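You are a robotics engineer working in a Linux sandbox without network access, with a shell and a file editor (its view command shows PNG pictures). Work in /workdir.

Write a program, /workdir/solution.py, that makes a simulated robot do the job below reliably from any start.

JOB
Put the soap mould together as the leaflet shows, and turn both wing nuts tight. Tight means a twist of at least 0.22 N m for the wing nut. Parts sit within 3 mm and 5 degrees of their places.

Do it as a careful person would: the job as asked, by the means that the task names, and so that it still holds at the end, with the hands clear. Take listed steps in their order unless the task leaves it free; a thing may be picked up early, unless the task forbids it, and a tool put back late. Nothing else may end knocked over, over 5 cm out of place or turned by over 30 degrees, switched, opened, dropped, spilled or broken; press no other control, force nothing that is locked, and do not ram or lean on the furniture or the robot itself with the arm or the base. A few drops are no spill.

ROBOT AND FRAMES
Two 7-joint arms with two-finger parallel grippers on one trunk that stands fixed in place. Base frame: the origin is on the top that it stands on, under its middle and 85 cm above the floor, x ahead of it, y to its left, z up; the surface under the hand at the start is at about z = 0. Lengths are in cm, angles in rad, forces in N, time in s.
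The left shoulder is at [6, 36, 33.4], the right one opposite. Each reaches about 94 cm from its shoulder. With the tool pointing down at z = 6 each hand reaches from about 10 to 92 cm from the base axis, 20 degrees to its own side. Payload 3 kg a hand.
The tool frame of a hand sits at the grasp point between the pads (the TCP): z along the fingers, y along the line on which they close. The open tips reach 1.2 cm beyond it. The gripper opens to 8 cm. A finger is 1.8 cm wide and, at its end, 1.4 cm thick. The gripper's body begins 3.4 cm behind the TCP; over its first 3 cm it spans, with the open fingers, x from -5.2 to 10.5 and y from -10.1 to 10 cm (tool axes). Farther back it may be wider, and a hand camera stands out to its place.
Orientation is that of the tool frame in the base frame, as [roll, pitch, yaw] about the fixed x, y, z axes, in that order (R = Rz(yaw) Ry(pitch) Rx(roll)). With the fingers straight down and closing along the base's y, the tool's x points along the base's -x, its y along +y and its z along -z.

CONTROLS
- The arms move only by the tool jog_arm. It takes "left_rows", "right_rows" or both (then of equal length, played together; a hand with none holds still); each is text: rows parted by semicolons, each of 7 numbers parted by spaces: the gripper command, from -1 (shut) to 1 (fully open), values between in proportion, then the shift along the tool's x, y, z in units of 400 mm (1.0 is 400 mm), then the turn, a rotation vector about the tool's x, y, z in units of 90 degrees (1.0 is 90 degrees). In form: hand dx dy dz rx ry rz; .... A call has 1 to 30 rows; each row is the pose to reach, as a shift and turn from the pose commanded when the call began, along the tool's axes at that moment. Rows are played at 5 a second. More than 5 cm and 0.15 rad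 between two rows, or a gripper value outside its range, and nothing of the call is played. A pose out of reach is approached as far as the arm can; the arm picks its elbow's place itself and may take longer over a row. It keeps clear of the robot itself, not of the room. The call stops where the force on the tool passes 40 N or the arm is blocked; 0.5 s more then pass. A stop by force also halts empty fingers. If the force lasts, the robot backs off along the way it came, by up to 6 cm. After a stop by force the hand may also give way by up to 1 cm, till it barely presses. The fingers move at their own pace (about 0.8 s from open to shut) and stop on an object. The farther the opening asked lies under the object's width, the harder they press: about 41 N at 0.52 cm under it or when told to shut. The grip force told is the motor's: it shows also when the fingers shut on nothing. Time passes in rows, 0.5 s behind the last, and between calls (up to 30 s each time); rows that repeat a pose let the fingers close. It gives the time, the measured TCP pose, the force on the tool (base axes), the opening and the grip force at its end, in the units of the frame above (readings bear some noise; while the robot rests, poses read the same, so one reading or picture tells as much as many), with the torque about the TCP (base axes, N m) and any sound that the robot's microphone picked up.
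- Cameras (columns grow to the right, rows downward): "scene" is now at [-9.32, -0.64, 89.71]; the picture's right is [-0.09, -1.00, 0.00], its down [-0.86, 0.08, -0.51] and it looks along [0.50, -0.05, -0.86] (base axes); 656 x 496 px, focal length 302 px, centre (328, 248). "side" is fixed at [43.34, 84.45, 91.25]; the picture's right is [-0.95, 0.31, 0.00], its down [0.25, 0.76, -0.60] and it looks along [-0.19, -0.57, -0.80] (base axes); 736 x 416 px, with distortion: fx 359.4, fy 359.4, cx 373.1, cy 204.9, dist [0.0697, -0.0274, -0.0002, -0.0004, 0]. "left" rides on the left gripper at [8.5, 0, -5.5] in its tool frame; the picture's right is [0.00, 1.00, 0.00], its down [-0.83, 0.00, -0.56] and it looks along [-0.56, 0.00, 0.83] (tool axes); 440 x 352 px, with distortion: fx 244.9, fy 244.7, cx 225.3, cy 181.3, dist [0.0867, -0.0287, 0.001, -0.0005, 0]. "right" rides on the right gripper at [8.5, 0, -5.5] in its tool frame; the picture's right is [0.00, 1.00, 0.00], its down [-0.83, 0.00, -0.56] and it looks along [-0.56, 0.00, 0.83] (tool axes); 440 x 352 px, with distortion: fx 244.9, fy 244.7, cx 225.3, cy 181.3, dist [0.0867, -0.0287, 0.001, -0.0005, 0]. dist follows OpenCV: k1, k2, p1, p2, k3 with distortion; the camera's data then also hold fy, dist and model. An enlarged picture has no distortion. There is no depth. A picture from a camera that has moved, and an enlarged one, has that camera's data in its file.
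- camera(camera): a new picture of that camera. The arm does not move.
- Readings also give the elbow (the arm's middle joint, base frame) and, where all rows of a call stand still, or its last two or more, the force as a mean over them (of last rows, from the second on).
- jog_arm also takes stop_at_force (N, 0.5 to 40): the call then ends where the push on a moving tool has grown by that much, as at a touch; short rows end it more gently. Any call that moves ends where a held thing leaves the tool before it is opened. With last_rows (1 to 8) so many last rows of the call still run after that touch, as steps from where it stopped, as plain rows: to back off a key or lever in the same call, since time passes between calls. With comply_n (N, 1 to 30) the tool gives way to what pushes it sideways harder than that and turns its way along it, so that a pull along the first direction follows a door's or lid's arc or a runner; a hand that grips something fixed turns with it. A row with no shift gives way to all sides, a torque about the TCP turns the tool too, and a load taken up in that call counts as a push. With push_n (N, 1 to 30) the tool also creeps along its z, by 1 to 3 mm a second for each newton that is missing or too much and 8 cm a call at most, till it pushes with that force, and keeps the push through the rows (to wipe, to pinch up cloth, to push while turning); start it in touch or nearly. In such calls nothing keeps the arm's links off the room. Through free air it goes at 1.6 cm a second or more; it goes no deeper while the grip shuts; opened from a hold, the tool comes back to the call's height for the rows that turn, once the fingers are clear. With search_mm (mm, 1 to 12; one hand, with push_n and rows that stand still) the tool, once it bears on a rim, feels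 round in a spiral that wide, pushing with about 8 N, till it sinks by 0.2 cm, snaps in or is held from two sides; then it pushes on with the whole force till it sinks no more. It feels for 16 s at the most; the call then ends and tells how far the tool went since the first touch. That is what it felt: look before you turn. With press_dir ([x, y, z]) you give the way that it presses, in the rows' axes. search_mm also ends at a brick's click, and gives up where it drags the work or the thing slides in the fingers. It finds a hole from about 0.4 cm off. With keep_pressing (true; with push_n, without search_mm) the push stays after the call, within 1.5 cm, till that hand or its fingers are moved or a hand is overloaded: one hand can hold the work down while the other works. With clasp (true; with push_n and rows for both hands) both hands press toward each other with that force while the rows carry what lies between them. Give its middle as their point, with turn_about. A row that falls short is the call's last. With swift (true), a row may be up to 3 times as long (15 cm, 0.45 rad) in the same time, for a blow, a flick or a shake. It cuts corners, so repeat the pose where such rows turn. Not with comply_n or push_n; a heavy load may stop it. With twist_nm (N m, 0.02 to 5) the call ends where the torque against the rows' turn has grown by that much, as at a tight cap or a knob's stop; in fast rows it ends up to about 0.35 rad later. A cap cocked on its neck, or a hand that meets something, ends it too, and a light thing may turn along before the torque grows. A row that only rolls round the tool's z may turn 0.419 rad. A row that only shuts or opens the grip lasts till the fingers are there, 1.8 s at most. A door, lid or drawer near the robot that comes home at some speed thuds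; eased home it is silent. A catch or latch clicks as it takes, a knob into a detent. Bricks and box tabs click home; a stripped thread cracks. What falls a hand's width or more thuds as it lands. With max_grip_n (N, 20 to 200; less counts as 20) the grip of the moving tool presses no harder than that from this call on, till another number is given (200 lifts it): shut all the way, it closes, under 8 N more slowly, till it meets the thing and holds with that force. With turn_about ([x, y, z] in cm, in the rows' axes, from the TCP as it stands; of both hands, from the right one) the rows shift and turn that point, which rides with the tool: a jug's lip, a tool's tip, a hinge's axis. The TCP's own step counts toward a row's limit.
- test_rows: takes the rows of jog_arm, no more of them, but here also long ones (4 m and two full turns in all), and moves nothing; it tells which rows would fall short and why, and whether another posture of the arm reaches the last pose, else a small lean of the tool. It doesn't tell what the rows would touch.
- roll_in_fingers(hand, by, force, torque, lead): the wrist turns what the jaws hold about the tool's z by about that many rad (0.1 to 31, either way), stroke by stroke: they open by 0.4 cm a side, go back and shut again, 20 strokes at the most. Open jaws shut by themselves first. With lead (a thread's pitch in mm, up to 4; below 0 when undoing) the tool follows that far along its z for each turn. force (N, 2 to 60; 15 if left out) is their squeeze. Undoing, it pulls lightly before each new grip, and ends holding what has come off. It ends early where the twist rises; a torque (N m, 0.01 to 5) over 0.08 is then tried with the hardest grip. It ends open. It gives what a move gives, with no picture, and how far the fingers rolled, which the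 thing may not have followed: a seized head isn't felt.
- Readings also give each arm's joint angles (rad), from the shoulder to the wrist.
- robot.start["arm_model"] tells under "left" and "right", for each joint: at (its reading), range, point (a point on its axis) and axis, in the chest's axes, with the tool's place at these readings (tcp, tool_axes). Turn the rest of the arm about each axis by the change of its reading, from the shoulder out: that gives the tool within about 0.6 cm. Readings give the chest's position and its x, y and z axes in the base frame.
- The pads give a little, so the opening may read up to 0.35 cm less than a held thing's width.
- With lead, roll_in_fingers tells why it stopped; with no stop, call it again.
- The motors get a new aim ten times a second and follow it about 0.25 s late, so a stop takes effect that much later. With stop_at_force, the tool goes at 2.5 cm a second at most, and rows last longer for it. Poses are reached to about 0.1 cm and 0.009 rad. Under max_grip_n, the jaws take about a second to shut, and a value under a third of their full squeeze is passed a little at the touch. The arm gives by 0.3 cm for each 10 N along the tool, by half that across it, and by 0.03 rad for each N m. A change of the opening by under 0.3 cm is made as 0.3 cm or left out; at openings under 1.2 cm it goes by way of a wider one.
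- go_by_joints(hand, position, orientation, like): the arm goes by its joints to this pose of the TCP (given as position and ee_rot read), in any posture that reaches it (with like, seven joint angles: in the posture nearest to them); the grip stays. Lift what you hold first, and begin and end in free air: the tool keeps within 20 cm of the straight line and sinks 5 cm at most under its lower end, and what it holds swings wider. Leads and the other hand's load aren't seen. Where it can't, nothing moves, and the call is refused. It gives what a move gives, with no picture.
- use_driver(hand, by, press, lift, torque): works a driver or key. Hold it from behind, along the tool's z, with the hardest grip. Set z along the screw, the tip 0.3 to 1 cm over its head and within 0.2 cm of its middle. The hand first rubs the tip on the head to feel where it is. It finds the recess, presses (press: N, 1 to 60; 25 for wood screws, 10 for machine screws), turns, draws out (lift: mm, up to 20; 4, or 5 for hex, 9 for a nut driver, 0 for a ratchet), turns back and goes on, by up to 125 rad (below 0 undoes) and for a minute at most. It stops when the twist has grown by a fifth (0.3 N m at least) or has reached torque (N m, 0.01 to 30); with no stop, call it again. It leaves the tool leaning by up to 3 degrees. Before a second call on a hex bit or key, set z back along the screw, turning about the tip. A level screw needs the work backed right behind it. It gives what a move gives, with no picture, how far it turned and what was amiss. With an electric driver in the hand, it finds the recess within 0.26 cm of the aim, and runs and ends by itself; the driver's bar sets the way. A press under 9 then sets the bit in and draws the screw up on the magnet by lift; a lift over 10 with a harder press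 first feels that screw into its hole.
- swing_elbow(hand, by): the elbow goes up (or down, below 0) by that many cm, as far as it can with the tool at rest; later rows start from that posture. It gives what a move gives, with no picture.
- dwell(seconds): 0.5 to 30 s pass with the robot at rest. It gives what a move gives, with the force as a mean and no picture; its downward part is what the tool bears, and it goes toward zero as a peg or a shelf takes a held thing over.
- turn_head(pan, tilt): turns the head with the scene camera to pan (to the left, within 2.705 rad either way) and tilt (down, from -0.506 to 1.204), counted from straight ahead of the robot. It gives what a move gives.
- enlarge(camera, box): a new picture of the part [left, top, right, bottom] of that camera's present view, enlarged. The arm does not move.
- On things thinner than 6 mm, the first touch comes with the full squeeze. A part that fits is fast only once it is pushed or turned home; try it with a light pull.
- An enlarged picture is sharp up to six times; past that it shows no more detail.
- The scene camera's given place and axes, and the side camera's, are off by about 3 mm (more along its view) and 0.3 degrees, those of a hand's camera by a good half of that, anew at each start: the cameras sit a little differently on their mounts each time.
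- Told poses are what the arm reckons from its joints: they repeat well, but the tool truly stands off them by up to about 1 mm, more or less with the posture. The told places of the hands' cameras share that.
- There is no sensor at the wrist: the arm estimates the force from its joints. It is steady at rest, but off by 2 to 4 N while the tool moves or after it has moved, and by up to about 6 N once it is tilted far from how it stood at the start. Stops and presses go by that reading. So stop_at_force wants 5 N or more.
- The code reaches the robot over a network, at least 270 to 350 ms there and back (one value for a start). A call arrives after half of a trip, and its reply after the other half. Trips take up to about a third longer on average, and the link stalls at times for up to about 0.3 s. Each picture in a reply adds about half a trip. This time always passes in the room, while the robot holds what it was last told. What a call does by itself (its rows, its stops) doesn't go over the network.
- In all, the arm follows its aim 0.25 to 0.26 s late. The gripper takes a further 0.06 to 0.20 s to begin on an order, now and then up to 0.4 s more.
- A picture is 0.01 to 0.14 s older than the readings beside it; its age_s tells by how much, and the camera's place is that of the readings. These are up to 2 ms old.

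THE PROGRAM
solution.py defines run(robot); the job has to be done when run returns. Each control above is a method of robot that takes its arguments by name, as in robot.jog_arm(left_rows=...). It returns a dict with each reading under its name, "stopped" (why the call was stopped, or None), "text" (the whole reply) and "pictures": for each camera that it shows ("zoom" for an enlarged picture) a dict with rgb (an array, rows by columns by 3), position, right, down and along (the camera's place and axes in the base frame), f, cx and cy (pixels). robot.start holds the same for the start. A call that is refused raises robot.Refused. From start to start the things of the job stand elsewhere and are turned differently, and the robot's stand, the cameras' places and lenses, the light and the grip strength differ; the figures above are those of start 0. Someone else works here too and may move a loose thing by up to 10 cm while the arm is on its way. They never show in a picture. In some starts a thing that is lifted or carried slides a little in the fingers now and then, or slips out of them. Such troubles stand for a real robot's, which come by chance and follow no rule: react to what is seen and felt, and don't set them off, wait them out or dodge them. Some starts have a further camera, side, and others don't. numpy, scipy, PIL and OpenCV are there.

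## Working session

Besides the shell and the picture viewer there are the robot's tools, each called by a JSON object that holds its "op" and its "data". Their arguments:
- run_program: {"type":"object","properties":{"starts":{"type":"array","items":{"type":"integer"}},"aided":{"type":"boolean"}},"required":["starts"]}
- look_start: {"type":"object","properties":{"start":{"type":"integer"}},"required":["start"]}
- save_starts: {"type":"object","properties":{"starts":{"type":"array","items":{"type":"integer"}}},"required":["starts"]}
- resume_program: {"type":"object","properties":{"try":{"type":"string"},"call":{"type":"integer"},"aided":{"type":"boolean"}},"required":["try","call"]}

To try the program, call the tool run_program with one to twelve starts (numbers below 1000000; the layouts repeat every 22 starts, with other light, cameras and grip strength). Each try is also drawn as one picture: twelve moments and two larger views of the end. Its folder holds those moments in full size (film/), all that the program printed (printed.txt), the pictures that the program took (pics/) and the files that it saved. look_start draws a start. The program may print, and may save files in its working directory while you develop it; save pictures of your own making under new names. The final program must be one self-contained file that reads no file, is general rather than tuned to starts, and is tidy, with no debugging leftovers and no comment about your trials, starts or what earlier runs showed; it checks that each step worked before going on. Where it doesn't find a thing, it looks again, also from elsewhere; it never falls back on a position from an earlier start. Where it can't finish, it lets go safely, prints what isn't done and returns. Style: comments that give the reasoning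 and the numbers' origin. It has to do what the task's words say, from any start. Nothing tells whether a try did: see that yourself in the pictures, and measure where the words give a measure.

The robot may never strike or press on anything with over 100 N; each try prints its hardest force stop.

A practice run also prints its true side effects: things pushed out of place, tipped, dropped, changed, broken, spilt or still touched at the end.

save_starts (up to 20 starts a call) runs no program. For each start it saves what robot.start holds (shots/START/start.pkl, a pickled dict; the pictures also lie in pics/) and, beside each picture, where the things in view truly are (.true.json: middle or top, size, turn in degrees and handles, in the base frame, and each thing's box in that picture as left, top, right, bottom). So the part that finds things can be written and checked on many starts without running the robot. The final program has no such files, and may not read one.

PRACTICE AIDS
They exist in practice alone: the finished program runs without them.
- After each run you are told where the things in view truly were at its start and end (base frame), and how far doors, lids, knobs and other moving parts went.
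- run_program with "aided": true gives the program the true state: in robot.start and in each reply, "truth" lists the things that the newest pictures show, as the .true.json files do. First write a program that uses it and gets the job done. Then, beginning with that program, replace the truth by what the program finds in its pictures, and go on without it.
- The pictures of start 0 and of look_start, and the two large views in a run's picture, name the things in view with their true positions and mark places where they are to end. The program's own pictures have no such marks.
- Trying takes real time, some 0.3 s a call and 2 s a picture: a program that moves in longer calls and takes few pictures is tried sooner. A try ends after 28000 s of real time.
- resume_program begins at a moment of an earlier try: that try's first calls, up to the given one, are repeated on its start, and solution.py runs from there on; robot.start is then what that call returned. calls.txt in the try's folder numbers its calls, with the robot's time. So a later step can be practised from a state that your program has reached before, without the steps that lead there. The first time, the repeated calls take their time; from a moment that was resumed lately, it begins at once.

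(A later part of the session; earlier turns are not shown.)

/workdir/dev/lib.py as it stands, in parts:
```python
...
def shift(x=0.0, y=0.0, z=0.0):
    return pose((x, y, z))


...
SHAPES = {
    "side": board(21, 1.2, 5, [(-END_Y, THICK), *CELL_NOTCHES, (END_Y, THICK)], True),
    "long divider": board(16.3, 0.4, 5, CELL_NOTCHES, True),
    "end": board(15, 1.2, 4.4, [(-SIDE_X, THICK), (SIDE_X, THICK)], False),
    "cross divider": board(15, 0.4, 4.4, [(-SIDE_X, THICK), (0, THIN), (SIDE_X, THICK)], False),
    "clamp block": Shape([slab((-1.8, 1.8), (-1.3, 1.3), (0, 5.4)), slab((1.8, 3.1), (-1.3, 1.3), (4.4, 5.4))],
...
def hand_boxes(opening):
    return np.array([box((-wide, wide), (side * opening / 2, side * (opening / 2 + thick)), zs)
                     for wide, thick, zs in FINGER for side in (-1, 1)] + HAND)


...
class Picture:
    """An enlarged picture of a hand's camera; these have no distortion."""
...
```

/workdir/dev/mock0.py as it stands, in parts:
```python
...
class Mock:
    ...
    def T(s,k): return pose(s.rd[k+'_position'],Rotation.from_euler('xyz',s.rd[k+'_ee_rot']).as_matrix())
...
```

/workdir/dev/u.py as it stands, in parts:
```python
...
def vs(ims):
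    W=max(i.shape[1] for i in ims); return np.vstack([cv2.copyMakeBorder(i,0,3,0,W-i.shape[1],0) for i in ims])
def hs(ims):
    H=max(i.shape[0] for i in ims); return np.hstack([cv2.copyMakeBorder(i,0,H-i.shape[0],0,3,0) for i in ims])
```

{"op": "run_program", "data": {"starts": [1,2,3,5,6,7,9,12,13,15,16,18], "aided": true}}

```text
start 1: the program ran to its end; ended at 114 s after 62 calls; force stops 0; side effects: none; picture: runs/019_start1/film.png
truly, at the start (base frame, cm): mould side middle [33.3, 23.8, 3.7], turned 0.0 degrees; mould side middle [33.3, 16.0, 3.7], turned 0.0 degrees; long divider middle [33.3, 19.9, 3.7], turned 0.0 degrees; mould end middle [25.0, -30.9, 3.1], turned -88.0 degrees; mould end middle [35.3, -22.0, 3.4], turned 0.0 degrees; cross divider middle [35.3, -24.9, 3.4], turned 0.0 degrees; cross divider middle [35.3, -27.6, 3.4], turned 0.0 degrees; cross divider middle [35.3, -30.3, 3.4], turned 0.0 degrees; clamp block middle [23.1, 8.2, 3.6], turned -90.0 degrees; clamp block middle [23.6, -9.2, 3.6], turned -35.0 degrees; wing nut middle [42.8, -17.9, 1.7], turned -23.0 degrees; wing nut middle [24.8, -16.6, 1.7], turned 2.0 degrees; sprayer pump handle middle [63.0, 2.0, 24.1], slid to 0.0 (shut 0.0, open 9.0); stain spray trigger middle [50.3, 15.3, 18.3], turned to -0.0 degrees (shut 0.0, open 18.0); pressure sprayer middle [63.0, 1.3, 10.5], turned 90.0 degrees; grater drum middle [38.0, -43.0, 13.5], turned to 0.0 degrees (shut 0.0, open 360.0)
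truly, at the end (base frame, cm): mould side middle [33.3, 23.8, 3.7], turned 0.0 degrees; mould side middle [33.3, 16.0, 3.7], turned 0.0 degrees; long divider middle [33.3, 19.9, 3.7], turned 0.0 degrees; mould end middle [25.0, -30.9, 3.1], turned -88.0 degrees; mould end middle [35.3, -22.0, 3.4], turned 0.0 degrees; cross divider middle [35.3, -24.9, 3.4], turned 0.0 degrees; cross divider middle [35.3, -27.6, 3.4], turned 0.0 degrees; cross divider middle [35.3, -30.3, 3.4], turned 0.0 degrees; clamp block middle [23.1, 8.2, 3.6], turned -90.0 degrees; clamp block middle [23.6, -9.2, 3.6], turned -35.0 degrees; wing nut middle [42.8, -17.9, 1.7], turned -23.0 degrees; wing nut middle [24.8, -16.6, 1.7], turned 2.0 degrees; stain spray trigger middle [50.3, 15.3, 18.3], turned to -0.0 degrees (shut 0.0, open 18.0); sprayer pump handle middle [63.0, 2.0, 24.1], slid to 0.0 (shut 0.0, open 9.0); sprayer trigger button middle [63.0, -3.8, 21.0], slid to -0.0 (shut 0.0, open 0.4); water pitcher middle [28.6, 74.0, 8.5], turned -125.0 degrees
truly, parts that move: sprayer pump handle slides from 0 (shut) to 90 (open) mm: 0 at the start, 0 to 0 on the way, 0 at the end; stain spray trigger turns from 0 (shut) to 18 (open) degrees: -0 at the start, -0 to -0 on the way, -0 at the end; grater drum turns from 0 (shut) to 360 (open) degrees: 0 at the start, 0 to 0 on the way, 0 at the end; soap flaker crank turns from 0 (shut) to 360 (open) degrees: 0 at the start, 0 to 0 on the way, 0 at the end; flake drawer slides from 0 (shut) to 80 (open) mm: 0 at the start, 0 to 0 on the way, 0 at the end; softener pump slides from 0 (shut) to 13 (open) mm: -0 at the start, -0 to -0 on the way, -0 at the end; sprayer trigger button slides from 0 (shut) to 4 (open) mm: -0 at the start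, -0 to -0 on the way, -0 at the end
12
real 76.07012033462524

start 2: the program ran to its end; ended at 111 s after 58 calls; force stops 0; side effects: none; picture: runs/019_start2/film.png
truly, at the start (base frame, cm): mould side middle [33.3, 33.8, 3.7], turned 0.0 degrees; mould side middle [33.3, 26.0, 3.7], turned 0.0 degrees; long divider middle [33.3, 29.9, 3.7], turned 0.0 degrees; mould end middle [35.3, -8.7, 3.4], turned 0.0 degrees; mould end middle [35.3, -12.0, 3.4], turned 0.0 degrees; cross divider middle [35.3, -14.9, 3.4], turned 0.0 degrees; cross divider middle [35.3, -17.6, 3.4], turned 0.0 degrees; cross divider middle [35.3, -20.3, 3.4], turned 0.0 degrees; clamp block middle [23.1, 18.1, 3.6], turned -90.0 degrees; clamp block middle [23.8, -21.3, 3.6], turned 39.0 degrees; wing nut middle [24.7, -3.9, 1.7], turned -162.0 degrees; wing nut middle [20.8, -14.3, 1.7], turned -50.0 degrees; stain spray trigger middle [50.3, 25.3, 18.3], turned to -0.0 degrees (shut 0.0, open 18.0); sprayer pump handle middle [63.0, 12.0, 24.1], slid to 0.0 (shut 0.0, open 9.0); stain spray middle [53.5, 25.8, 11.8], turned -170.0 degrees; sprayer trigger button middle [63.0, 6.2, 21.0], slid to -0.0 (shut 0.0, open 0.4)
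truly, at the end (base frame, cm): mould side middle [33.3, 33.8, 3.7], turned 0.0 degrees; mould side middle [33.3, 26.0, 3.7], turned 0.0 degrees; long divider middle [33.3, 29.9, 3.7], turned 0.0 degrees; mould end middle [35.3, -8.7, 3.4], turned 0.0 degrees; mould end middle [35.3, -12.0, 3.4], turned 0.0 degrees; cross divider middle [35.3, -14.9, 3.4], turned 0.0 degrees; cross divider middle [35.3, -17.6, 3.4], turned 0.0 degrees; cross divider middle [35.3, -20.3, 3.4], turned 0.0 degrees; clamp block middle [23.1, 18.1, 3.6], turned -90.0 degrees; clamp block middle [23.8, -21.3, 3.6], turned 39.0 degrees; wing nut middle [24.7, -3.9, 1.7], turned -162.0 degrees; wing nut middle [20.8, -14.3, 1.7], turned -50.0 degrees; sprayer pump handle middle [63.0, 12.0, 24.1], slid to 0.0 (shut 0.0, open 9.0); stain spray trigger middle [50.3, 25.3, 18.3], turned to -0.0 degrees (shut 0.0, open 18.0); soap mould leaflet middle [47.4, 57.8, 13.3], turned -90.0 degrees; softener pump middle [64.0, 69.0, 22.9], slid to -0.0 (shut 0.0, open 1.3)
truly, parts that move: stain spray trigger turns from 0 (shut) to 18 (open) degrees: -0 at the start, -0 to -0 on the way, -0 at the end; sprayer pump handle slides from 0 (shut) to 90 (open) mm: 0 at the start, 0 to 0 on the way, 0 at the end; sprayer trigger button slides from 0 (shut) to 4 (open) mm: -0 at the start, -0 to -0 on the way, -0 at the end; grater drum turns from 0 (shut) to 360 (open) degrees: 0 at the start, 0 to 0 on the way, 0 at the end; soap flaker crank turns from 0 (shut) to 360 (open) degrees: 0 at the start, 0 to 0 on the way, 0 at the end; flake drawer slides from 0 (shut) to 80 (open) mm: 0 at the start, 0 to 0 on the way, 0 at the end; softener pump slides from 0 (shut) to 13 (open) mm: -0 at the start, -0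 to -0 on the way, -0 at the end
12
real 75.46071577072144

start 3: the program ran to its end; ended at 98 s after 59 calls; force stops 0; side effects: none; picture: runs/019_start3/film.png
truly, at the start (base frame, cm): mould side middle [33.3, 28.8, 3.7], turned 0.0 degrees; mould side middle [33.3, 21.0, 3.7], turned 0.0 degrees; long divider middle [33.3, 24.9, 3.7], turned 0.0 degrees; mould end middle [35.3, -13.7, 3.4], turned 0.0 degrees; mould end middle [35.3, -17.0, 3.4], turned 0.0 degrees; cross divider middle [35.3, -19.9, 3.4], turned 0.0 degrees; cross divider middle [35.3, -22.6, 3.4], turned 0.0 degrees; cross divider middle [35.3, -25.3, 3.4], turned 0.0 degrees; clamp block middle [16.0, -10.0, 2.5], turned 177.0 degrees; clamp block middle [24.6, -4.7, 3.6], turned -75.0 degrees; wing nut middle [22.6, -25.7, 1.7], turned -27.0 degrees; wing nut middle [21.5, -14.7, 1.7], turned 22.0 degrees; stain spray trigger middle [50.3, 20.3, 18.3], turned to -0.0 degrees (shut 0.0, open 18.0); sprayer pump handle middle [63.0, 7.0, 24.1], slid to 0.0 (shut 0.0, open 9.0); sprayer trigger button middle [63.0, 1.2, 21.0], slid to -0.0 (shut 0.0, open 0.4); grater drum middle [38.0, -38.0, 13.5], turned to 0.0 degrees (shut 0.0, open 360.0)
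truly, at the end (base frame, cm): mould side middle [33.3, 28.8, 3.7], turned 0.0 degrees; mould side middle [33.3, 21.0, 3.7], turned 0.0 degrees; long divider middle [33.3, 24.9, 3.7], turned 0.0 degrees; mould end middle [35.3, -13.7, 3.4], turned 0.0 degrees; mould end middle [35.3, -17.0, 3.4], turned 0.0 degrees; cross divider middle [35.3, -19.9, 3.4], turned 0.0 degrees; cross divider middle [35.3, -22.6, 3.4], turned 0.0 degrees; cross divider middle [35.3, -25.3, 3.4], turned 0.0 degrees; clamp block middle [16.0, -10.0, 2.5], turned 177.0 degrees; clamp block middle [24.6, -4.7, 3.6], turned -75.0 degrees; wing nut middle [22.6, -25.7, 1.7], turned -27.0 degrees; wing nut middle [21.5, -14.7, 1.7], turned 22.0 degrees; stain spray trigger middle [50.3, 20.3, 18.3], turned to -0.0 degrees (shut 0.0, open 18.0); sprayer pump handle middle [63.0, 7.0, 24.1], slid to 0.0 (shut 0.0, open 9.0); sprayer trigger button middle [63.0, 1.2, 21.0], slid to -0.0 (shut 0.0, open 0.4); softener pump middle [64.0, 64.0, 22.9], slid to -0.0 (shut 0.0, open 1.3)
truly, parts that move: stain spray trigger turns from 0 (shut) to 18 (open) degrees: -0 at the start, -0 to -0 on the way, -0 at the end; sprayer pump handle slides from 0 (shut) to 90 (open) mm: 0 at the start, 0 to 0 on the way, 0 at the end; sprayer trigger button slides from 0 (shut) to 4 (open) mm: -0 at the start, -0 to -0 on the way, -0 at the end; grater drum turns from 0 (shut) to 360 (open) degrees: 0 at the start, 0 to 0 on the way, 0 at the end; shutter crank turns from 0 (shut) to 360 (open) degrees: 0 at the start, 0 to 0 on the way, 0 at the end; soap flaker crank turns from 0 (shut) to 360 (open) degrees: 0 at the start, 0 to 0 on the way, 0 at the end; flake drawer slides from 0 (shut) to 80 (open) mm: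 0 at the start, 0 to 0 on the way, 0 at the end; softener pump slides from 0 (shut) to 13 (open) mm: -0 at the start, -0 to -0 on the way, -0 at the end
12
the right camera cannot get there
real 67.58592438697815

start 5: the program ran to its end; ended at 44 s after 23 calls; force stops 0; side effects: none; picture: runs/019_start5/film.png
truly, at the start (base frame, cm): mould side middle [33.3, 23.8, 3.7], turned 0.0 degrees; mould side middle [33.3, 16.0, 3.7], turned 0.0 degrees; long divider middle [33.3, 19.9, 3.7], turned 0.0 degrees; mould end middle [35.3, -18.7, 3.4], turned 0.0 degrees; mould end middle [35.3, -22.0, 3.4], turned 0.0 degrees; cross divider middle [35.3, -24.9, 3.4], turned 0.0 degrees; cross divider middle [35.3, -27.6, 3.4], turned 0.0 degrees; cross divider middle [35.3, -30.3, 3.4], turned 0.0 degrees; clamp block middle [23.1, 8.2, 3.6], turned -90.0 degrees; clamp block middle [23.1, 0.2, 3.6], turned -90.0 degrees; wing nut middle [19.0, -25.4, 0.8], turned 171.0 degrees; wing nut middle [23.9, -10.0, 1.7], turned -8.0 degrees; stain spray trigger middle [50.3, 15.3, 18.3], turned to -0.0 degrees (shut 0.0, open 18.0); sprayer pump handle middle [63.0, 2.0, 24.1], slid to 0.0 (shut 0.0, open 9.0); shutter crank middle [70.1, -28.0, 38.4], turned to 0.0 degrees (shut 0.0, open 360.0); stain spray middle [53.5, 15.8, 11.8], turned -170.0 degrees
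truly, at the end (base frame, cm): mould side middle [33.3, 23.8, 3.7], turned 0.0 degrees; mould side middle [33.3, 16.0, 3.7], turned 0.0 degrees; long divider middle [33.3, 19.9, 3.7], turned 0.0 degrees; mould end middle [35.3, -18.7, 3.4], turned 0.0 degrees; mould end middle [35.3, -22.0, 3.4], turned 0.0 degrees; cross divider middle [35.3, -24.9, 3.4], turned 0.0 degrees; cross divider middle [35.3, -27.6, 3.4], turned 0.0 degrees; cross divider middle [35.3, -30.3, 3.4], turned 0.0 degrees; clamp block middle [23.1, 8.2, 3.6], turned -90.0 degrees; clamp block middle [23.1, 0.2, 3.6], turned -90.0 degrees; wing nut middle [19.0, -25.4, 0.8], turned 171.0 degrees; wing nut middle [23.9, -10.0, 1.7], turned -8.0 degrees; stain spray trigger middle [50.3, 15.3, 18.3], turned to -0.0 degrees (shut 0.0, open 18.0); sprayer pump handle middle [63.0, 2.0, 24.1], slid to 0.0 (shut 0.0, open 9.0); sprayer trigger button middle [63.0, -3.8, 21.0], slid to -0.0 (shut 0.0, open 0.4); water pitcher middle [28.6, 74.0, 8.5], turned -125.0 degrees
truly, parts that move: stain spray trigger turns from 0 (shut) to 18 (open) degrees: -0 at the start, -0 to -0 on the way, -0 at the end; sprayer pump handle slides from 0 (shut) to 90 (open) mm: 0 at the start, 0 to 0 on the way, 0 at the end; shutter crank turns from 0 (shut) to 360 (open) degrees: 0 at the start, 0 to 0 on the way, 0 at the end; soap flaker crank turns from 0 (shut) to 360 (open) degrees: 0 at the start, 0 to 0 on the way, 0 at the end; sprayer trigger button slides from 0 (shut) to 4 (open) mm: -0 at the start, -0 to -0 on the way, -0 at the end; flake drawer slides from 0 (shut) to 80 (open) mm: 0 at the start, 0 to 0 on the way, 0 at the end
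12
real 30.17181086540222

start 6: the program ran to its end; ended at 45 s after 27 calls; force stops 0; side effects: none; picture: runs/019_start6/film.png
truly, at the start (base frame, cm): mould side middle [33.3, 33.8, 3.7], turned 0.0 degrees; mould side middle [33.3, 26.0, 3.7], turned 0.0 degrees; long divider middle [33.3, 29.9, 3.7], turned 0.0 degrees; mould end middle [35.3, -8.7, 3.4], turned 0.0 degrees; mould end middle [35.3, -12.0, 3.4], turned 0.0 degrees; cross divider middle [35.3, -14.9, 3.4], turned 0.0 degrees; cross divider middle [35.3, -17.6, 3.4], turned 0.0 degrees; cross divider middle [35.3, -20.3, 3.4], turned 0.0 degrees; clamp block middle [23.1, 18.2, 3.6], turned -90.0 degrees; clamp block middle [16.2, -14.3, 1.3], turned 53.0 degrees; wing nut middle [18.9, -10.4, 0.8], turned 20.0 degrees; wing nut middle [24.9, 0.6, 1.7], turned -166.0 degrees; stain spray trigger middle [50.3, 25.3, 18.3], turned to -0.0 degrees (shut 0.0, open 18.0); sprayer pump handle middle [63.0, 12.0, 24.1], slid to 0.0 (shut 0.0, open 9.0); stain spray middle [53.5, 25.8, 11.8], turned -170.0 degrees; sprayer trigger button middle [63.0, 6.2, 21.0], slid to -0.0 (shut 0.0, open 0.4)
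truly, at the end (base frame, cm): mould side middle [33.3, 33.8, 3.7], turned 0.0 degrees; mould side middle [33.3, 26.0, 3.7], turned 0.0 degrees; long divider middle [33.3, 29.9, 3.7], turned 0.0 degrees; mould end middle [35.3, -8.7, 3.4], turned 0.0 degrees; mould end middle [35.3, -12.0, 3.4], turned 0.0 degrees; cross divider middle [35.3, -14.9, 3.4], turned 0.0 degrees; cross divider middle [35.3, -17.6, 3.4], turned 0.0 degrees; cross divider middle [35.3, -20.3, 3.4], turned 0.0 degrees; clamp block middle [23.1, 18.2, 3.6], turned -90.0 degrees; clamp block middle [16.2, -14.3, 1.3], turned 53.0 degrees; wing nut middle [18.9, -10.4, 0.8], turned 20.0 degrees; wing nut middle [24.9, 0.6, 1.7], turned -166.0 degrees; sprayer pump handle middle [63.0, 12.0, 24.1], slid to 0.0 (shut 0.0, open 9.0); sprayer trigger button middle [63.0, 6.2, 21.0], slid to -0.0 (shut 0.0, open 0.4); stain spray trigger middle [50.3, 25.3, 18.3], turned to -0.0 degrees (shut 0.0, open 18.0); soap mould leaflet middle [47.4, 57.8, 13.3], turned -90.0 degrees
truly, parts that move: stain spray trigger turns from 0 (shut) to 18 (open) degrees: -0 at the start, -0 to -0 on the way, -0 at the end; sprayer pump handle slides from 0 (shut) to 90 (open) mm: 0 at the start, 0 to 0 on the way, 0 at the end; sprayer trigger button slides from 0 (shut) to 4 (open) mm: -0 at the start, -0 to -0 on the way, -0 at the end; grater drum turns from 0 (shut) to 360 (open) degrees: 0 at the start, 0 to 0 on the way, 0 at the end; soap flaker crank turns from 0 (shut) to 360 (open) degrees: 0 at the start, 0 to 0 on the way, 0 at the end; softener pump slides from 0 (shut) to 13 (open) mm: -0 at the start, -0 to -0 on the way, -0 at the end
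12
real 31.87520146369934

start 7: the program ran to its end; ended at 59 s after 32 calls; force stops 0; side effects: none; picture: runs/019_start7/film.png
truly, at the start (base frame, cm): mould side middle [33.3, 23.8, 3.7], turned 0.0 degrees; mould side middle [33.3, 16.0, 3.7], turned 0.0 degrees; long divider middle [33.3, 19.9, 3.7], turned 0.0 degrees; mould end middle [35.3, -18.7, 3.4], turned 0.0 degrees; mould end middle [24.5, -29.7, 3.1], turned 94.0 degrees; cross divider middle [35.3, -24.9, 3.4], turned 0.0 degrees; cross divider middle [35.3, -27.6, 3.4], turned 0.0 degrees; cross divider middle [35.3, -30.3, 3.4], turned 0.0 degrees; clamp block middle [23.1, 8.2, 3.6], turned -90.0 degrees; clamp block middle [16.5, -24.8, 1.3], turned 100.0 degrees; wing nut middle [23.1, -8.0, 2.0], turned -90.0 degrees; wing nut middle [24.2, -17.2, 1.7], turned -136.0 degrees; sprayer pump handle middle [63.0, 2.0, 24.1], slid to 0.0 (shut 0.0, open 9.0); sprayer trigger button middle [63.0, -3.8, 21.0], slid to -0.0 (shut 0.0, open 0.4); sprayer vent button middle [66.4, 2.0, 19.0], slid to -0.0 (shut 0.0, open 0.4); stain spray trigger middle [50.3, 15.3, 18.3], turned to -0.0 degrees (shut 0.0, open 18.0)
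truly, at the end (base frame, cm): mould side middle [33.3, 23.8, 3.7], turned 0.0 degrees; mould side middle [33.3, 16.0, 3.7], turned 0.0 degrees; long divider middle [33.3, 19.9, 3.7], turned 0.0 degrees; mould end middle [35.3, -18.7, 3.4], turned 0.0 degrees; mould end middle [24.5, -29.7, 3.1], turned 94.0 degrees; cross divider middle [35.3, -24.9, 3.4], turned 0.0 degrees; cross divider middle [35.3, -27.6, 3.4], turned 0.0 degrees; cross divider middle [35.3, -30.3, 3.4], turned 0.0 degrees; clamp block middle [23.1, 8.2, 3.6], turned -90.0 degrees; clamp block middle [16.5, -24.8, 1.3], turned 100.0 degrees; wing nut middle [23.1, -8.0, 2.0], turned -90.0 degrees; wing nut middle [24.2, -17.2, 1.7], turned -136.0 degrees; stain spray trigger middle [50.3, 15.3, 18.3], turned to -0.0 degrees (shut 0.0, open 18.0); sprayer pump handle middle [63.0, 2.0, 24.1], slid to 0.0 (shut 0.0, open 9.0); sprayer trigger button middle [63.0, -3.8, 21.0], slid to -0.0 (shut 0.0, open 0.4); water pitcher middle [28.6, 74.0, 8.5], turned -125.0 degrees
truly, parts that move: sprayer pump handle slides from 0 (shut) to 90 (open) mm: 0 at the start, 0 to 0 on the way, 0 at the end; sprayer trigger button slides from 0 (shut) to 4 (open) mm: -0 at the start, -0 to -0 on the way, -0 at the end; sprayer vent button slides from 0 (shut) to 4 (open) mm: -0 at the start, -0 to -0 on the way, -0 at the end; stain spray trigger turns from 0 (shut) to 18 (open) degrees: -0 at the start, -0 to -0 on the way, -0 at the end; grater drum turns from 0 (shut) to 360 (open) degrees: 0 at the start, 0 to 0 on the way, 0 at the end; soap flaker crank turns from 0 (shut) to 360 (open) degrees: 0 at the start, 0 to 0 on the way, 0 at the end; flake drawer slides from 0 (shut) to 80 (open) mm: 0 at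 the start, 0 to 0 on the way, 0 at the end; shutter crank turns from 0 (shut) to 360 (open) degrees: 0 at the start, 0 to 0 on the way, 0 at the end
12
real 41.00913166999817

start 9: the program ran to its end; ended at 48 s after 27 calls; force stops 0; side effects: none; picture: runs/019_start9/film.png
truly, at the start (base frame, cm): mould side middle [33.3, 23.8, 3.7], turned 0.0 degrees; mould side middle [33.3, 16.0, 3.7], turned 0.0 degrees; long divider middle [33.3, 19.9, 3.7], turned 0.0 degrees; mould end middle [29.6, -18.6, 3.3], turned 179.0 degrees; mould end middle [35.3, -22.0, 3.4], turned 0.0 degrees; cross divider middle [35.3, -24.9, 3.4], turned 0.0 degrees; cross divider middle [35.3, -27.6, 3.4], turned 0.0 degrees; cross divider middle [35.3, -30.3, 3.4], turned 0.0 degrees; clamp block middle [23.1, 8.2, 3.6], turned -90.0 degrees; clamp block middle [23.1, 0.2, 3.6], turned -90.0 degrees; wing nut middle [19.3, -14.3, 1.0], turned 84.0 degrees; wing nut middle [21.5, -29.5, 1.7], turned -59.0 degrees; sprayer pump handle middle [63.0, 2.0, 24.1], slid to 0.0 (shut 0.0, open 9.0); stain spray trigger middle [50.3, 15.3, 18.3], turned to -0.0 degrees (shut 0.0, open 18.0); sprayer vent button middle [66.4, 2.0, 19.0], slid to -0.0 (shut 0.0, open 0.4); stain spray middle [53.5, 15.8, 11.8], turned -170.0 degrees
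truly, at the end (base frame, cm): mould side middle [33.3, 23.8, 3.7], turned 0.0 degrees; mould side middle [33.3, 16.0, 3.7], turned 0.0 degrees; long divider middle [33.3, 19.9, 3.7], turned 0.0 degrees; mould end middle [29.6, -18.6, 3.3], turned 179.0 degrees; mould end middle [35.3, -22.0, 3.4], turned 0.0 degrees; cross divider middle [35.3, -24.9, 3.4], turned 0.0 degrees; cross divider middle [35.3, -27.6, 3.4], turned 0.0 degrees; cross divider middle [35.3, -30.3, 3.4], turned 0.0 degrees; clamp block middle [23.1, 8.2, 3.6], turned -90.0 degrees; clamp block middle [23.1, 0.2, 3.6], turned -90.0 degrees; wing nut middle [19.3, -14.3, 1.0], turned 84.0 degrees; wing nut middle [21.5, -29.5, 1.7], turned -59.0 degrees; stain spray trigger middle [50.3, 15.3, 18.3], turned to -0.0 degrees (shut 0.0, open 18.0); sprayer pump handle middle [63.0, 2.0, 24.1], slid to 0.0 (shut 0.0, open 9.0); sprayer trigger button middle [63.0, -3.8, 21.0], slid to -0.0 (shut 0.0, open 0.4); water pitcher middle [28.6, 74.0, 8.5], turned -125.0 degrees
truly, parts that move: sprayer pump handle slides from 0 (shut) to 90 (open) mm: 0 at the start, 0 to 0 on the way, 0 at the end; stain spray trigger turns from 0 (shut) to 18 (open) degrees: -0 at the start, -0 to -0 on the way, -0 at the end; sprayer vent button slides from 0 (shut) to 4 (open) mm: -0 at the start, -0 to -0 on the way, -0 at the end; shutter crank turns from 0 (shut) to 360 (open) degrees: 0 at the start, 0 to 0 on the way, 0 at the end; grater drum turns from 0 (shut) to 360 (open) degrees: 0 at the start, 0 to 0 on the way, 0 at the end; soap flaker crank turns from 0 (shut) to 360 (open) degrees: 0 at the start, 0 to 0 on the way, 0 at the end; softener pump slides from 0 (shut) to 13 (open) mm: -0 at the start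, -0 to -0 on the way, -0 at the end; sprayer trigger button slides from 0 (shut) to 4 (open) mm: -0 at the start, -0 to -0 on the way, -0 at the end
12
real 32.17023539543152

start 12: the program ran to its end; ended at 47 s after 29 calls; force stops 0; side effects: none; picture: runs/019_start12/film.png
truly, at the start (base frame, cm): mould side middle [28.3, 23.8, 3.7], turned 0.0 degrees; mould side middle [28.3, 16.0, 3.7], turned 0.0 degrees; long divider middle [28.3, 19.9, 3.7], turned 0.0 degrees; mould end middle [19.5, -24.5, 3.1], turned 87.0 degrees; mould end middle [30.3, -22.0, 3.4], turned 0.0 degrees; cross divider middle [30.3, -24.9, 3.4], turned 0.0 degrees; cross divider middle [30.3, -27.6, 3.4], turned 0.0 degrees; cross divider middle [30.3, -30.3, 3.4], turned 0.0 degrees; clamp block middle [18.1, 8.2, 3.6], turned -90.0 degrees; clamp block middle [18.1, 0.2, 3.6], turned -90.0 degrees; wing nut middle [20.9, -12.6, 1.7], turned -71.0 degrees; wing nut middle [15.2, -13.4, 1.7], turned 158.0 degrees; sprayer pump handle middle [58.0, 2.0, 24.1], slid to 0.0 (shut 0.0, open 9.0); stain spray trigger middle [45.3, 15.3, 18.3], turned to -0.0 degrees (shut 0.0, open 18.0); sprayer trigger button middle [58.0, -3.8, 21.0], slid to -0.0 (shut 0.0, open 0.4); stain spray middle [48.5, 15.8, 11.8], turned -170.0 degrees
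truly, at the end (base frame, cm): mould side middle [28.3, 23.8, 3.7], turned 0.0 degrees; mould side middle [28.3, 16.0, 3.7], turned 0.0 degrees; long divider middle [28.3, 19.9, 3.7], turned 0.0 degrees; mould end middle [19.5, -24.5, 3.1], turned 87.0 degrees; mould end middle [30.3, -22.0, 3.4], turned 0.0 degrees; cross divider middle [30.3, -24.9, 3.4], turned 0.0 degrees; cross divider middle [30.3, -27.6, 3.4], turned 0.0 degrees; cross divider middle [30.3, -30.3, 3.4], turned 0.0 degrees; clamp block middle [18.1, 8.2, 3.6], turned -90.0 degrees; clamp block middle [18.1, 0.2, 3.6], turned -90.0 degrees; wing nut middle [20.9, -12.6, 1.7], turned -71.0 degrees; wing nut middle [15.2, -13.4, 1.7], turned 158.0 degrees; stain spray trigger middle [45.3, 15.3, 18.3], turned to -0.0 degrees (shut 0.0, open 18.0); sprayer pump handle middle [58.0, 2.0, 24.1], slid to 0.0 (shut 0.0, open 9.0); sprayer trigger button middle [58.0, -3.8, 21.0], slid to -0.0 (shut 0.0, open 0.4); softener pump middle [59.0, 59.0, 22.9], slid to -0.0 (shut 0.0, open 1.3)
truly, parts that move: sprayer pump handle slides from 0 (shut) to 90 (open) mm: 0 at the start, 0 to 0 on the way, 0 at the end; stain spray trigger turns from 0 (shut) to 18 (open) degrees: -0 at the start, -0 to -0 on the way, -0 at the end; sprayer trigger button slides from 0 (shut) to 4 (open) mm: -0 at the start, -0 to -0 on the way, -0 at the end; shutter crank turns from 0 (shut) to 360 (open) degrees: 0 at the start, 0 to 0 on the way, 0 at the end; soap flaker crank turns from 0 (shut) to 360 (open) degrees: 0 at the start, 0 to 0 on the way, 0 at the end; softener pump slides from 0 (shut) to 13 (open) mm: -0 at the start, -0 to -0 on the way, -0 at the end; detergent pump slides from 0 (shut) to 13 (open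) mm: -0 at the start, -0 to -0 on the way, -0 at the end
12
real 31.43631386756897

start 13: the program ran to its end; ended at 59 s after 29 calls; force stops 0; side effects: none; picture: runs/019_start13/film.png
truly, at the start (base frame, cm): mould side middle [33.3, 18.8, 3.7], turned 0.0 degrees; mould side middle [33.3, 11.0, 3.7], turned 0.0 degrees; long divider middle [33.3, 14.9, 3.7], turned 0.0 degrees; mould end middle [35.3, -23.7, 3.4], turned 0.0 degrees; mould end middle [18.8, -26.8, 3.0], turned -6.0 degrees; cross divider middle [35.3, -29.9, 3.4], turned 0.0 degrees; cross divider middle [35.3, -32.6, 3.4], turned 0.0 degrees; cross divider middle [35.3, -35.3, 3.4], turned 0.0 degrees; clamp block middle [23.1, 3.2, 3.6], turned -90.0 degrees; clamp block middle [23.1, -4.8, 3.6], turned -90.0 degrees; wing nut middle [22.1, -19.9, 1.7], turned -158.0 degrees; wing nut middle [25.0, -33.7, 1.7], turned 96.0 degrees; sprayer pump handle middle [63.0, -3.0, 24.1], slid to 0.0 (shut 0.0, open 9.0); stain spray trigger middle [50.3, 10.3, 18.3], turned to -0.0 degrees (shut 0.0, open 18.0); stain spray middle [53.5, 10.8, 11.8], turned -170.0 degrees; shutter crank middle [70.1, -33.0, 38.4], turned to 0.0 degrees (shut 0.0, open 360.0)
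truly, at the end (base frame, cm): mould side middle [33.3, 18.8, 3.7], turned 0.0 degrees; mould side middle [33.3, 11.0, 3.7], turned 0.0 degrees; long divider middle [33.3, 14.9, 3.7], turned 0.0 degrees; mould end middle [35.3, -23.7, 3.4], turned 0.0 degrees; mould end middle [18.8, -26.8, 3.0], turned -6.0 degrees; cross divider middle [35.3, -29.9, 3.4], turned 0.0 degrees; cross divider middle [35.3, -32.6, 3.4], turned 0.0 degrees; cross divider middle [35.3, -35.3, 3.4], turned 0.0 degrees; clamp block middle [23.1, 3.2, 3.6], turned -90.0 degrees; clamp block middle [23.1, -4.8, 3.6], turned -90.0 degrees; wing nut middle [22.1, -19.9, 1.7], turned -158.0 degrees; wing nut middle [25.0, -33.7, 1.7], turned 96.0 degrees; stain spray trigger middle [50.3, 10.3, 18.3], turned to -0.0 degrees (shut 0.0, open 18.0); sprayer pump handle middle [63.0, -3.0, 24.1], slid to 0.0 (shut 0.0, open 9.0); water pitcher middle [28.6, 69.0, 8.5], turned -125.0 degrees; sprayer trigger button middle [63.0, -8.8, 21.0], slid to -0.0 (shut 0.0, open 0.4)
truly, parts that move: sprayer pump handle slides from 0 (shut) to 90 (open) mm: 0 at the start, 0 to 0 on the way, 0 at the end; stain spray trigger turns from 0 (shut) to 18 (open) degrees: -0 at the start, -0 to -0 on the way, -0 at the end; shutter crank turns from 0 (shut) to 360 (open) degrees: 0 at the start, 0 to 0 on the way, 0 at the end; sprayer trigger button slides from 0 (shut) to 4 (open) mm: -0 at the start, -0 to -0 on the way, -0 at the end; soap flaker crank turns from 0 (shut) to 360 (open) degrees: 0 at the start, 0 to 0 on the way, 0 at the end; detergent pump slides from 0 (shut) to 13 (open) mm: -0 at the start, -0 to -0 on the way, -0 at the end; softener pump slides from 0 (shut) to 13 (open) mm: -0 at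 the start, -0 to -0 on the way, -0 at the end; flake drawer slides from 0 (shut) to 80 (open) mm: 0 at the start, 0 to 0 on the way, 0 at the end
12
real 40.21737480163574

start 15: the program ran to its end; ended at 55 s after 28 calls; force stops 0; side effects: none; picture: runs/019_start15/film.png
truly, at the start (base frame, cm): mould side middle [28.3, 28.8, 3.7], turned 0.0 degrees; mould side middle [28.3, 21.0, 3.7], turned 0.0 degrees; long divider middle [28.3, 24.9, 3.7], turned 0.0 degrees; mould end middle [30.3, -13.7, 3.4], turned 0.0 degrees; mould end middle [30.3, -17.0, 3.4], turned 0.0 degrees; cross divider middle [30.3, -19.9, 3.4], turned 0.0 degrees; cross divider middle [30.3, -22.6, 3.4], turned 0.0 degrees; cross divider middle [30.3, -25.3, 3.4], turned 0.0 degrees; clamp block middle [18.1, 13.1, 3.6], turned -90.0 degrees; clamp block middle [20.4, -8.9, 3.6], turned 82.0 degrees; wing nut middle [18.3, -24.1, 1.7], turned 43.0 degrees; wing nut middle [14.3, -19.0, 0.8], turned 52.0 degrees; sprayer pump handle middle [58.0, 7.0, 24.1], slid to 0.0 (shut 0.0, open 9.0); sprayer vent button middle [61.4, 7.0, 19.0], slid to -0.0 (shut 0.0, open 0.4); rechargeable battery middle [44.8, -17.0, 2.5], turned -90.0 degrees; rechargeable battery middle [46.0, -14.0, 2.5], turned -90.0 degrees
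truly, at the end (base frame, cm): mould side middle [28.3, 28.8, 3.7], turned 0.0 degrees; mould side middle [28.3, 21.0, 3.7], turned 0.0 degrees; long divider middle [28.3, 24.9, 3.7], turned 0.0 degrees; mould end middle [30.3, -13.7, 3.4], turned 0.0 degrees; mould end middle [30.3, -17.0, 3.4], turned 0.0 degrees; cross divider middle [30.3, -19.9, 3.4], turned 0.0 degrees; cross divider middle [30.3, -22.6, 3.4], turned 0.0 degrees; cross divider middle [30.3, -25.3, 3.4], turned 0.0 degrees; clamp block middle [18.1, 13.1, 3.6], turned -90.0 degrees; clamp block middle [20.4, -8.9, 3.6], turned 82.0 degrees; wing nut middle [18.3, -24.1, 1.7], turned 43.0 degrees; wing nut middle [14.3, -19.0, 0.8], turned 52.0 degrees; stain spray trigger middle [45.3, 20.3, 18.3], turned to -0.0 degrees (shut 0.0, open 18.0); softener pump middle [59.0, 64.0, 22.9], slid to -0.0 (shut 0.0, open 1.3); soap mould leaflet middle [42.4, 52.8, 13.3], turned -90.0 degrees; detergent pump middle [59.1, 78.0, 22.9], slid to -0.0 (shut 0.0, open 1.3)
truly, parts that move: sprayer pump handle slides from 0 (shut) to 90 (open) mm: 0 at the start, 0 to 0 on the way, 0 at the end; sprayer vent button slides from 0 (shut) to 4 (open) mm: -0 at the start, -0 to -0 on the way, -0 at the end; stain spray trigger turns from 0 (shut) to 18 (open) degrees: -0 at the start, -0 to -0 on the way, -0 at the end; shutter crank turns from 0 (shut) to 360 (open) degrees: 0 at the start, 0 to 0 on the way, 0 at the end; grater drum turns from 0 (shut) to 360 (open) degrees: 0 at the start, 0 to 0 on the way, 0 at the end; soap flaker crank turns from 0 (shut) to 360 (open) degrees: 0 at the start, 0 to 0 on the way, 0 at the end; flake drawer slides from 0 (shut) to 80 (open) mm: 0 at the start, 0 to 0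 on the way, 0 at the end; softener pump slides from 0 (shut) to 13 (open) mm: -0 at the start, -0 to -0 on the way, -0 at the end
12
real 37.710715770721436

start 16: the program ran to its end; ended at 36 s after 21 calls; force stops 0; side effects: none; picture: runs/019_start16/film.png
truly, at the start (base frame, cm): mould side middle [28.3, 28.8, 3.7], turned 0.0 degrees; mould side middle [28.3, 21.0, 3.7], turned 0.0 degrees; long divider middle [28.3, 24.9, 3.7], turned 0.0 degrees; mould end middle [30.3, -13.7, 3.4], turned 0.0 degrees; mould end middle [30.3, -17.0, 3.4], turned 0.0 degrees; cross divider middle [30.3, -19.9, 3.4], turned 0.0 degrees; cross divider middle [30.3, -22.6, 3.4], turned 0.0 degrees; cross divider middle [30.3, -25.3, 3.4], turned 0.0 degrees; clamp block middle [18.1, 13.2, 3.6], turned -90.0 degrees; clamp block middle [18.1, 5.2, 3.6], turned -90.0 degrees; wing nut middle [14.5, -7.6, 1.0], turned 82.0 degrees; wing nut middle [18.9, -27.0, 1.7], turned -15.0 degrees; stain spray trigger middle [45.3, 20.3, 18.3], turned to -0.0 degrees (shut 0.0, open 18.0); shutter crank middle [65.1, -23.0, 38.4], turned to 0.0 degrees (shut 0.0, open 360.0); stain spray middle [48.5, 20.8, 11.8], turned -170.0 degrees; sprayer pump handle middle [58.0, 7.0, 24.1], slid to 0.0 (shut 0.0, open 9.0)
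truly, at the end (base frame, cm): mould side middle [28.3, 28.8, 3.7], turned 0.0 degrees; mould side middle [28.3, 21.0, 3.7], turned 0.0 degrees; long divider middle [28.3, 24.9, 3.7], turned 0.0 degrees; mould end middle [30.3, -13.7, 3.4], turned 0.0 degrees; mould end middle [30.3, -17.0, 3.4], turned 0.0 degrees; cross divider middle [30.3, -19.9, 3.4], turned 0.0 degrees; cross divider middle [30.3, -22.6, 3.4], turned 0.0 degrees; cross divider middle [30.3, -25.3, 3.4], turned 0.0 degrees; clamp block middle [18.1, 13.2, 3.6], turned -90.0 degrees; clamp block middle [18.1, 5.2, 3.6], turned -90.0 degrees; wing nut middle [14.5, -7.6, 1.0], turned 82.0 degrees; wing nut middle [18.9, -27.0, 1.7], turned -15.0 degrees; sprayer pump handle middle [58.0, 7.0, 24.1], slid to 0.0 (shut 0.0, open 9.0); stain spray trigger middle [45.3, 20.3, 18.3], turned to -0.0 degrees (shut 0.0, open 18.0); sprayer trigger button middle [58.0, 1.2, 21.0], slid to -0.0 (shut 0.0, open 0.4); softener pump middle [59.0, 64.0, 22.9], slid to -0.0 (shut 0.0, open 1.3)
truly, parts that move: stain spray trigger turns from 0 (shut) to 18 (open) degrees: -0 at the start, -0 to -0 on the way, -0 at the end; shutter crank turns from 0 (shut) to 360 (open) degrees: 0 at the start, 0 to 0 on the way, 0 at the end; sprayer pump handle slides from 0 (shut) to 90 (open) mm: 0 at the start, 0 to 0 on the way, 0 at the end; sprayer trigger button slides from 0 (shut) to 4 (open) mm: -0 at the start, -0 to -0 on the way, -0 at the end; softener pump slides from 0 (shut) to 13 (open) mm: -0 at the start, -0 to -0 on the way, -0 at the end; soap flaker crank turns from 0 (shut) to 360 (open) degrees: 0 at the start, 0 to 0 on the way, 0 at the end; detergent pump slides from 0 (shut) to 13 (open) mm: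 -0 at the start, -0 to -0 on the way, -0 at the end
12
the left camera cannot get there
the left camera cannot get there
real 24.75243830680847

start 18: the program ran to its end; ended at 53 s after 31 calls; force stops 0; side effects: none; picture: runs/019_start18/film.png
truly, at the start (base frame, cm): mould side middle [33.3, 28.8, 3.7], turned 0.0 degrees; mould side middle [33.3, 21.0, 3.7], turned 0.0 degrees; long divider middle [33.3, 24.9, 3.7], turned 0.0 degrees; mould end middle [35.3, -13.7, 3.4], turned 0.0 degrees; mould end middle [17.2, -19.5, 0.6], turned -87.0 degrees; cross divider middle [35.3, -19.9, 3.4], turned 0.0 degrees; cross divider middle [35.3, -22.6, 3.4], turned 0.0 degrees; cross divider middle [35.3, -25.3, 3.4], turned 0.0 degrees; clamp block middle [23.1, 13.2, 3.6], turned -90.0 degrees; clamp block middle [24.8, -19.1, 3.6], turned -101.0 degrees; wing nut middle [23.1, -3.0, 2.0], turned -90.0 degrees; wing nut middle [23.1, -10.2, 2.0], turned -90.0 degrees; sprayer pump handle middle [63.0, 7.0, 24.1], slid to 0.0 (shut 0.0, open 9.0); stain spray trigger middle [50.3, 20.3, 18.3], turned to -0.0 degrees (shut 0.0, open 18.0); shutter crank middle [70.1, -23.0, 38.4], turned to 0.0 degrees (shut 0.0, open 360.0); sprayer trigger button middle [63.0, 1.2, 21.0], slid to -0.0 (shut 0.0, open 0.4)
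truly, at the end (base frame, cm): mould side middle [33.3, 28.8, 3.7], turned 0.0 degrees; mould side middle [33.3, 21.0, 3.7], turned 0.0 degrees; long divider middle [33.3, 24.9, 3.7], turned 0.0 degrees; mould end middle [35.3, -13.7, 3.4], turned 0.0 degrees; mould end middle [17.2, -19.5, 0.6], turned -87.0 degrees; cross divider middle [35.3, -19.9, 3.4], turned 0.0 degrees; cross divider middle [35.3, -22.6, 3.4], turned 0.0 degrees; cross divider middle [35.3, -25.3, 3.4], turned 0.0 degrees; clamp block middle [23.1, 13.2, 3.6], turned -90.0 degrees; clamp block middle [24.8, -19.1, 3.6], turned -101.0 degrees; wing nut middle [23.1, -3.0, 2.0], turned -90.0 degrees; wing nut middle [23.1, -10.2, 2.0], turned -90.0 degrees; stain spray trigger middle [50.3, 20.3, 18.3], turned to -0.0 degrees (shut 0.0, open 18.0); sprayer pump handle middle [63.0, 7.0, 24.1], slid to 0.0 (shut 0.0, open 9.0); sprayer trigger button middle [63.0, 1.2, 21.0], slid to -0.0 (shut 0.0, open 0.4); softener pump middle [64.0, 64.0, 22.9], slid to -0.0 (shut 0.0, open 1.3)
truly, parts that move: sprayer pump handle slides from 0 (shut) to 90 (open) mm: 0 at the start, 0 to 0 on the way, 0 at the end; stain spray trigger turns from 0 (shut) to 18 (open) degrees: -0 at the start, -0 to -0 on the way, -0 at the end; shutter crank turns from 0 (shut) to 360 (open) degrees: 0 at the start, 0 to 0 on the way, 0 at the end; sprayer trigger button slides from 0 (shut) to 4 (open) mm: -0 at the start, -0 to -0 on the way, -0 at the end; grater drum turns from 0 (shut) to 360 (open) degrees: 0 at the start, 0 to 0 on the way, 0 at the end; soap flaker crank turns from 0 (shut) to 360 (open) degrees: 0 at the start, 0 to 0 on the way, 0 at the end; flake drawer slides from 0 (shut) to 80 (open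) mm: 0 at the start, 0 to 0 on the way, 0 at the end; softener pump slides from 0 (shut) to 13 (open) mm: -0 at the start, -0 to -0 on the way, -0 at the end
12
real 36.405585289001465
```

```bash
cd /workdir; ls runs | tail -12 | tr '\n' ' '
```

```text
019_start1 019_start12 019_start13 019_start15 019_start16 019_start18 019_start2 019_start3 019_start5 019_start6 019_start7 019_start9 
```

```bash
cd /workdir
cat > dev/ds.py <<'EOF'
import sys,pickle,glob,re,time
sys.path.insert(0,'/workdir/dev')
from lib import *
from u import vs,hs
np.set_printoptions(suppress=True,precision=2,linewidth=170)
DS={int(re.search(r'start(\d+)',f).group(1)):f for f in sorted(glob.glob('/workdir/runs/01[89]_start*/data.pkl'))}
DS=dict(sorted(DS.items()))
def load(n):
    d=pickle.load(open(DS[n],'rb'))
    d['pics']=[(tag,side,Picture(shot,np.eye(4),T@hand_boxes(w)[:6])) for tag,side,shot,T,w in d['data']]
    names={'mould side':'side','mould end':'end'}
    d['parts']=[(names.get(t['name'],t['name']),t) for t in d['truth'] if names.get(t['name'],t['name']) in SHAPES]
    cd=max([t['centre'] for k,t in d['parts'] if k=='cross divider'],key=lambda c:c[1])
    d['frame']=shift(cd[0]+1.45,cd[1]+23.07)
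    return d
def bgr(p): return np.clip(p.rgb[:,:,::-1],0,255).astype(np.uint8).copy()
def grid(ims,n,out='/tmp/a.png'): cv2.imwrite(out,vs([hs(ims[k:k+n]) for k in range(0,len(ims),n)]))
EOF
python - <<'EOF'
import sys; sys.path.insert(0,'/workdir/dev')
from ds import *
grid([bgr(load(n)['pics'][0][2])[30:270,30:420] for n in list(DS)[1:]],3)
EOF
```

```text
(no output)
```

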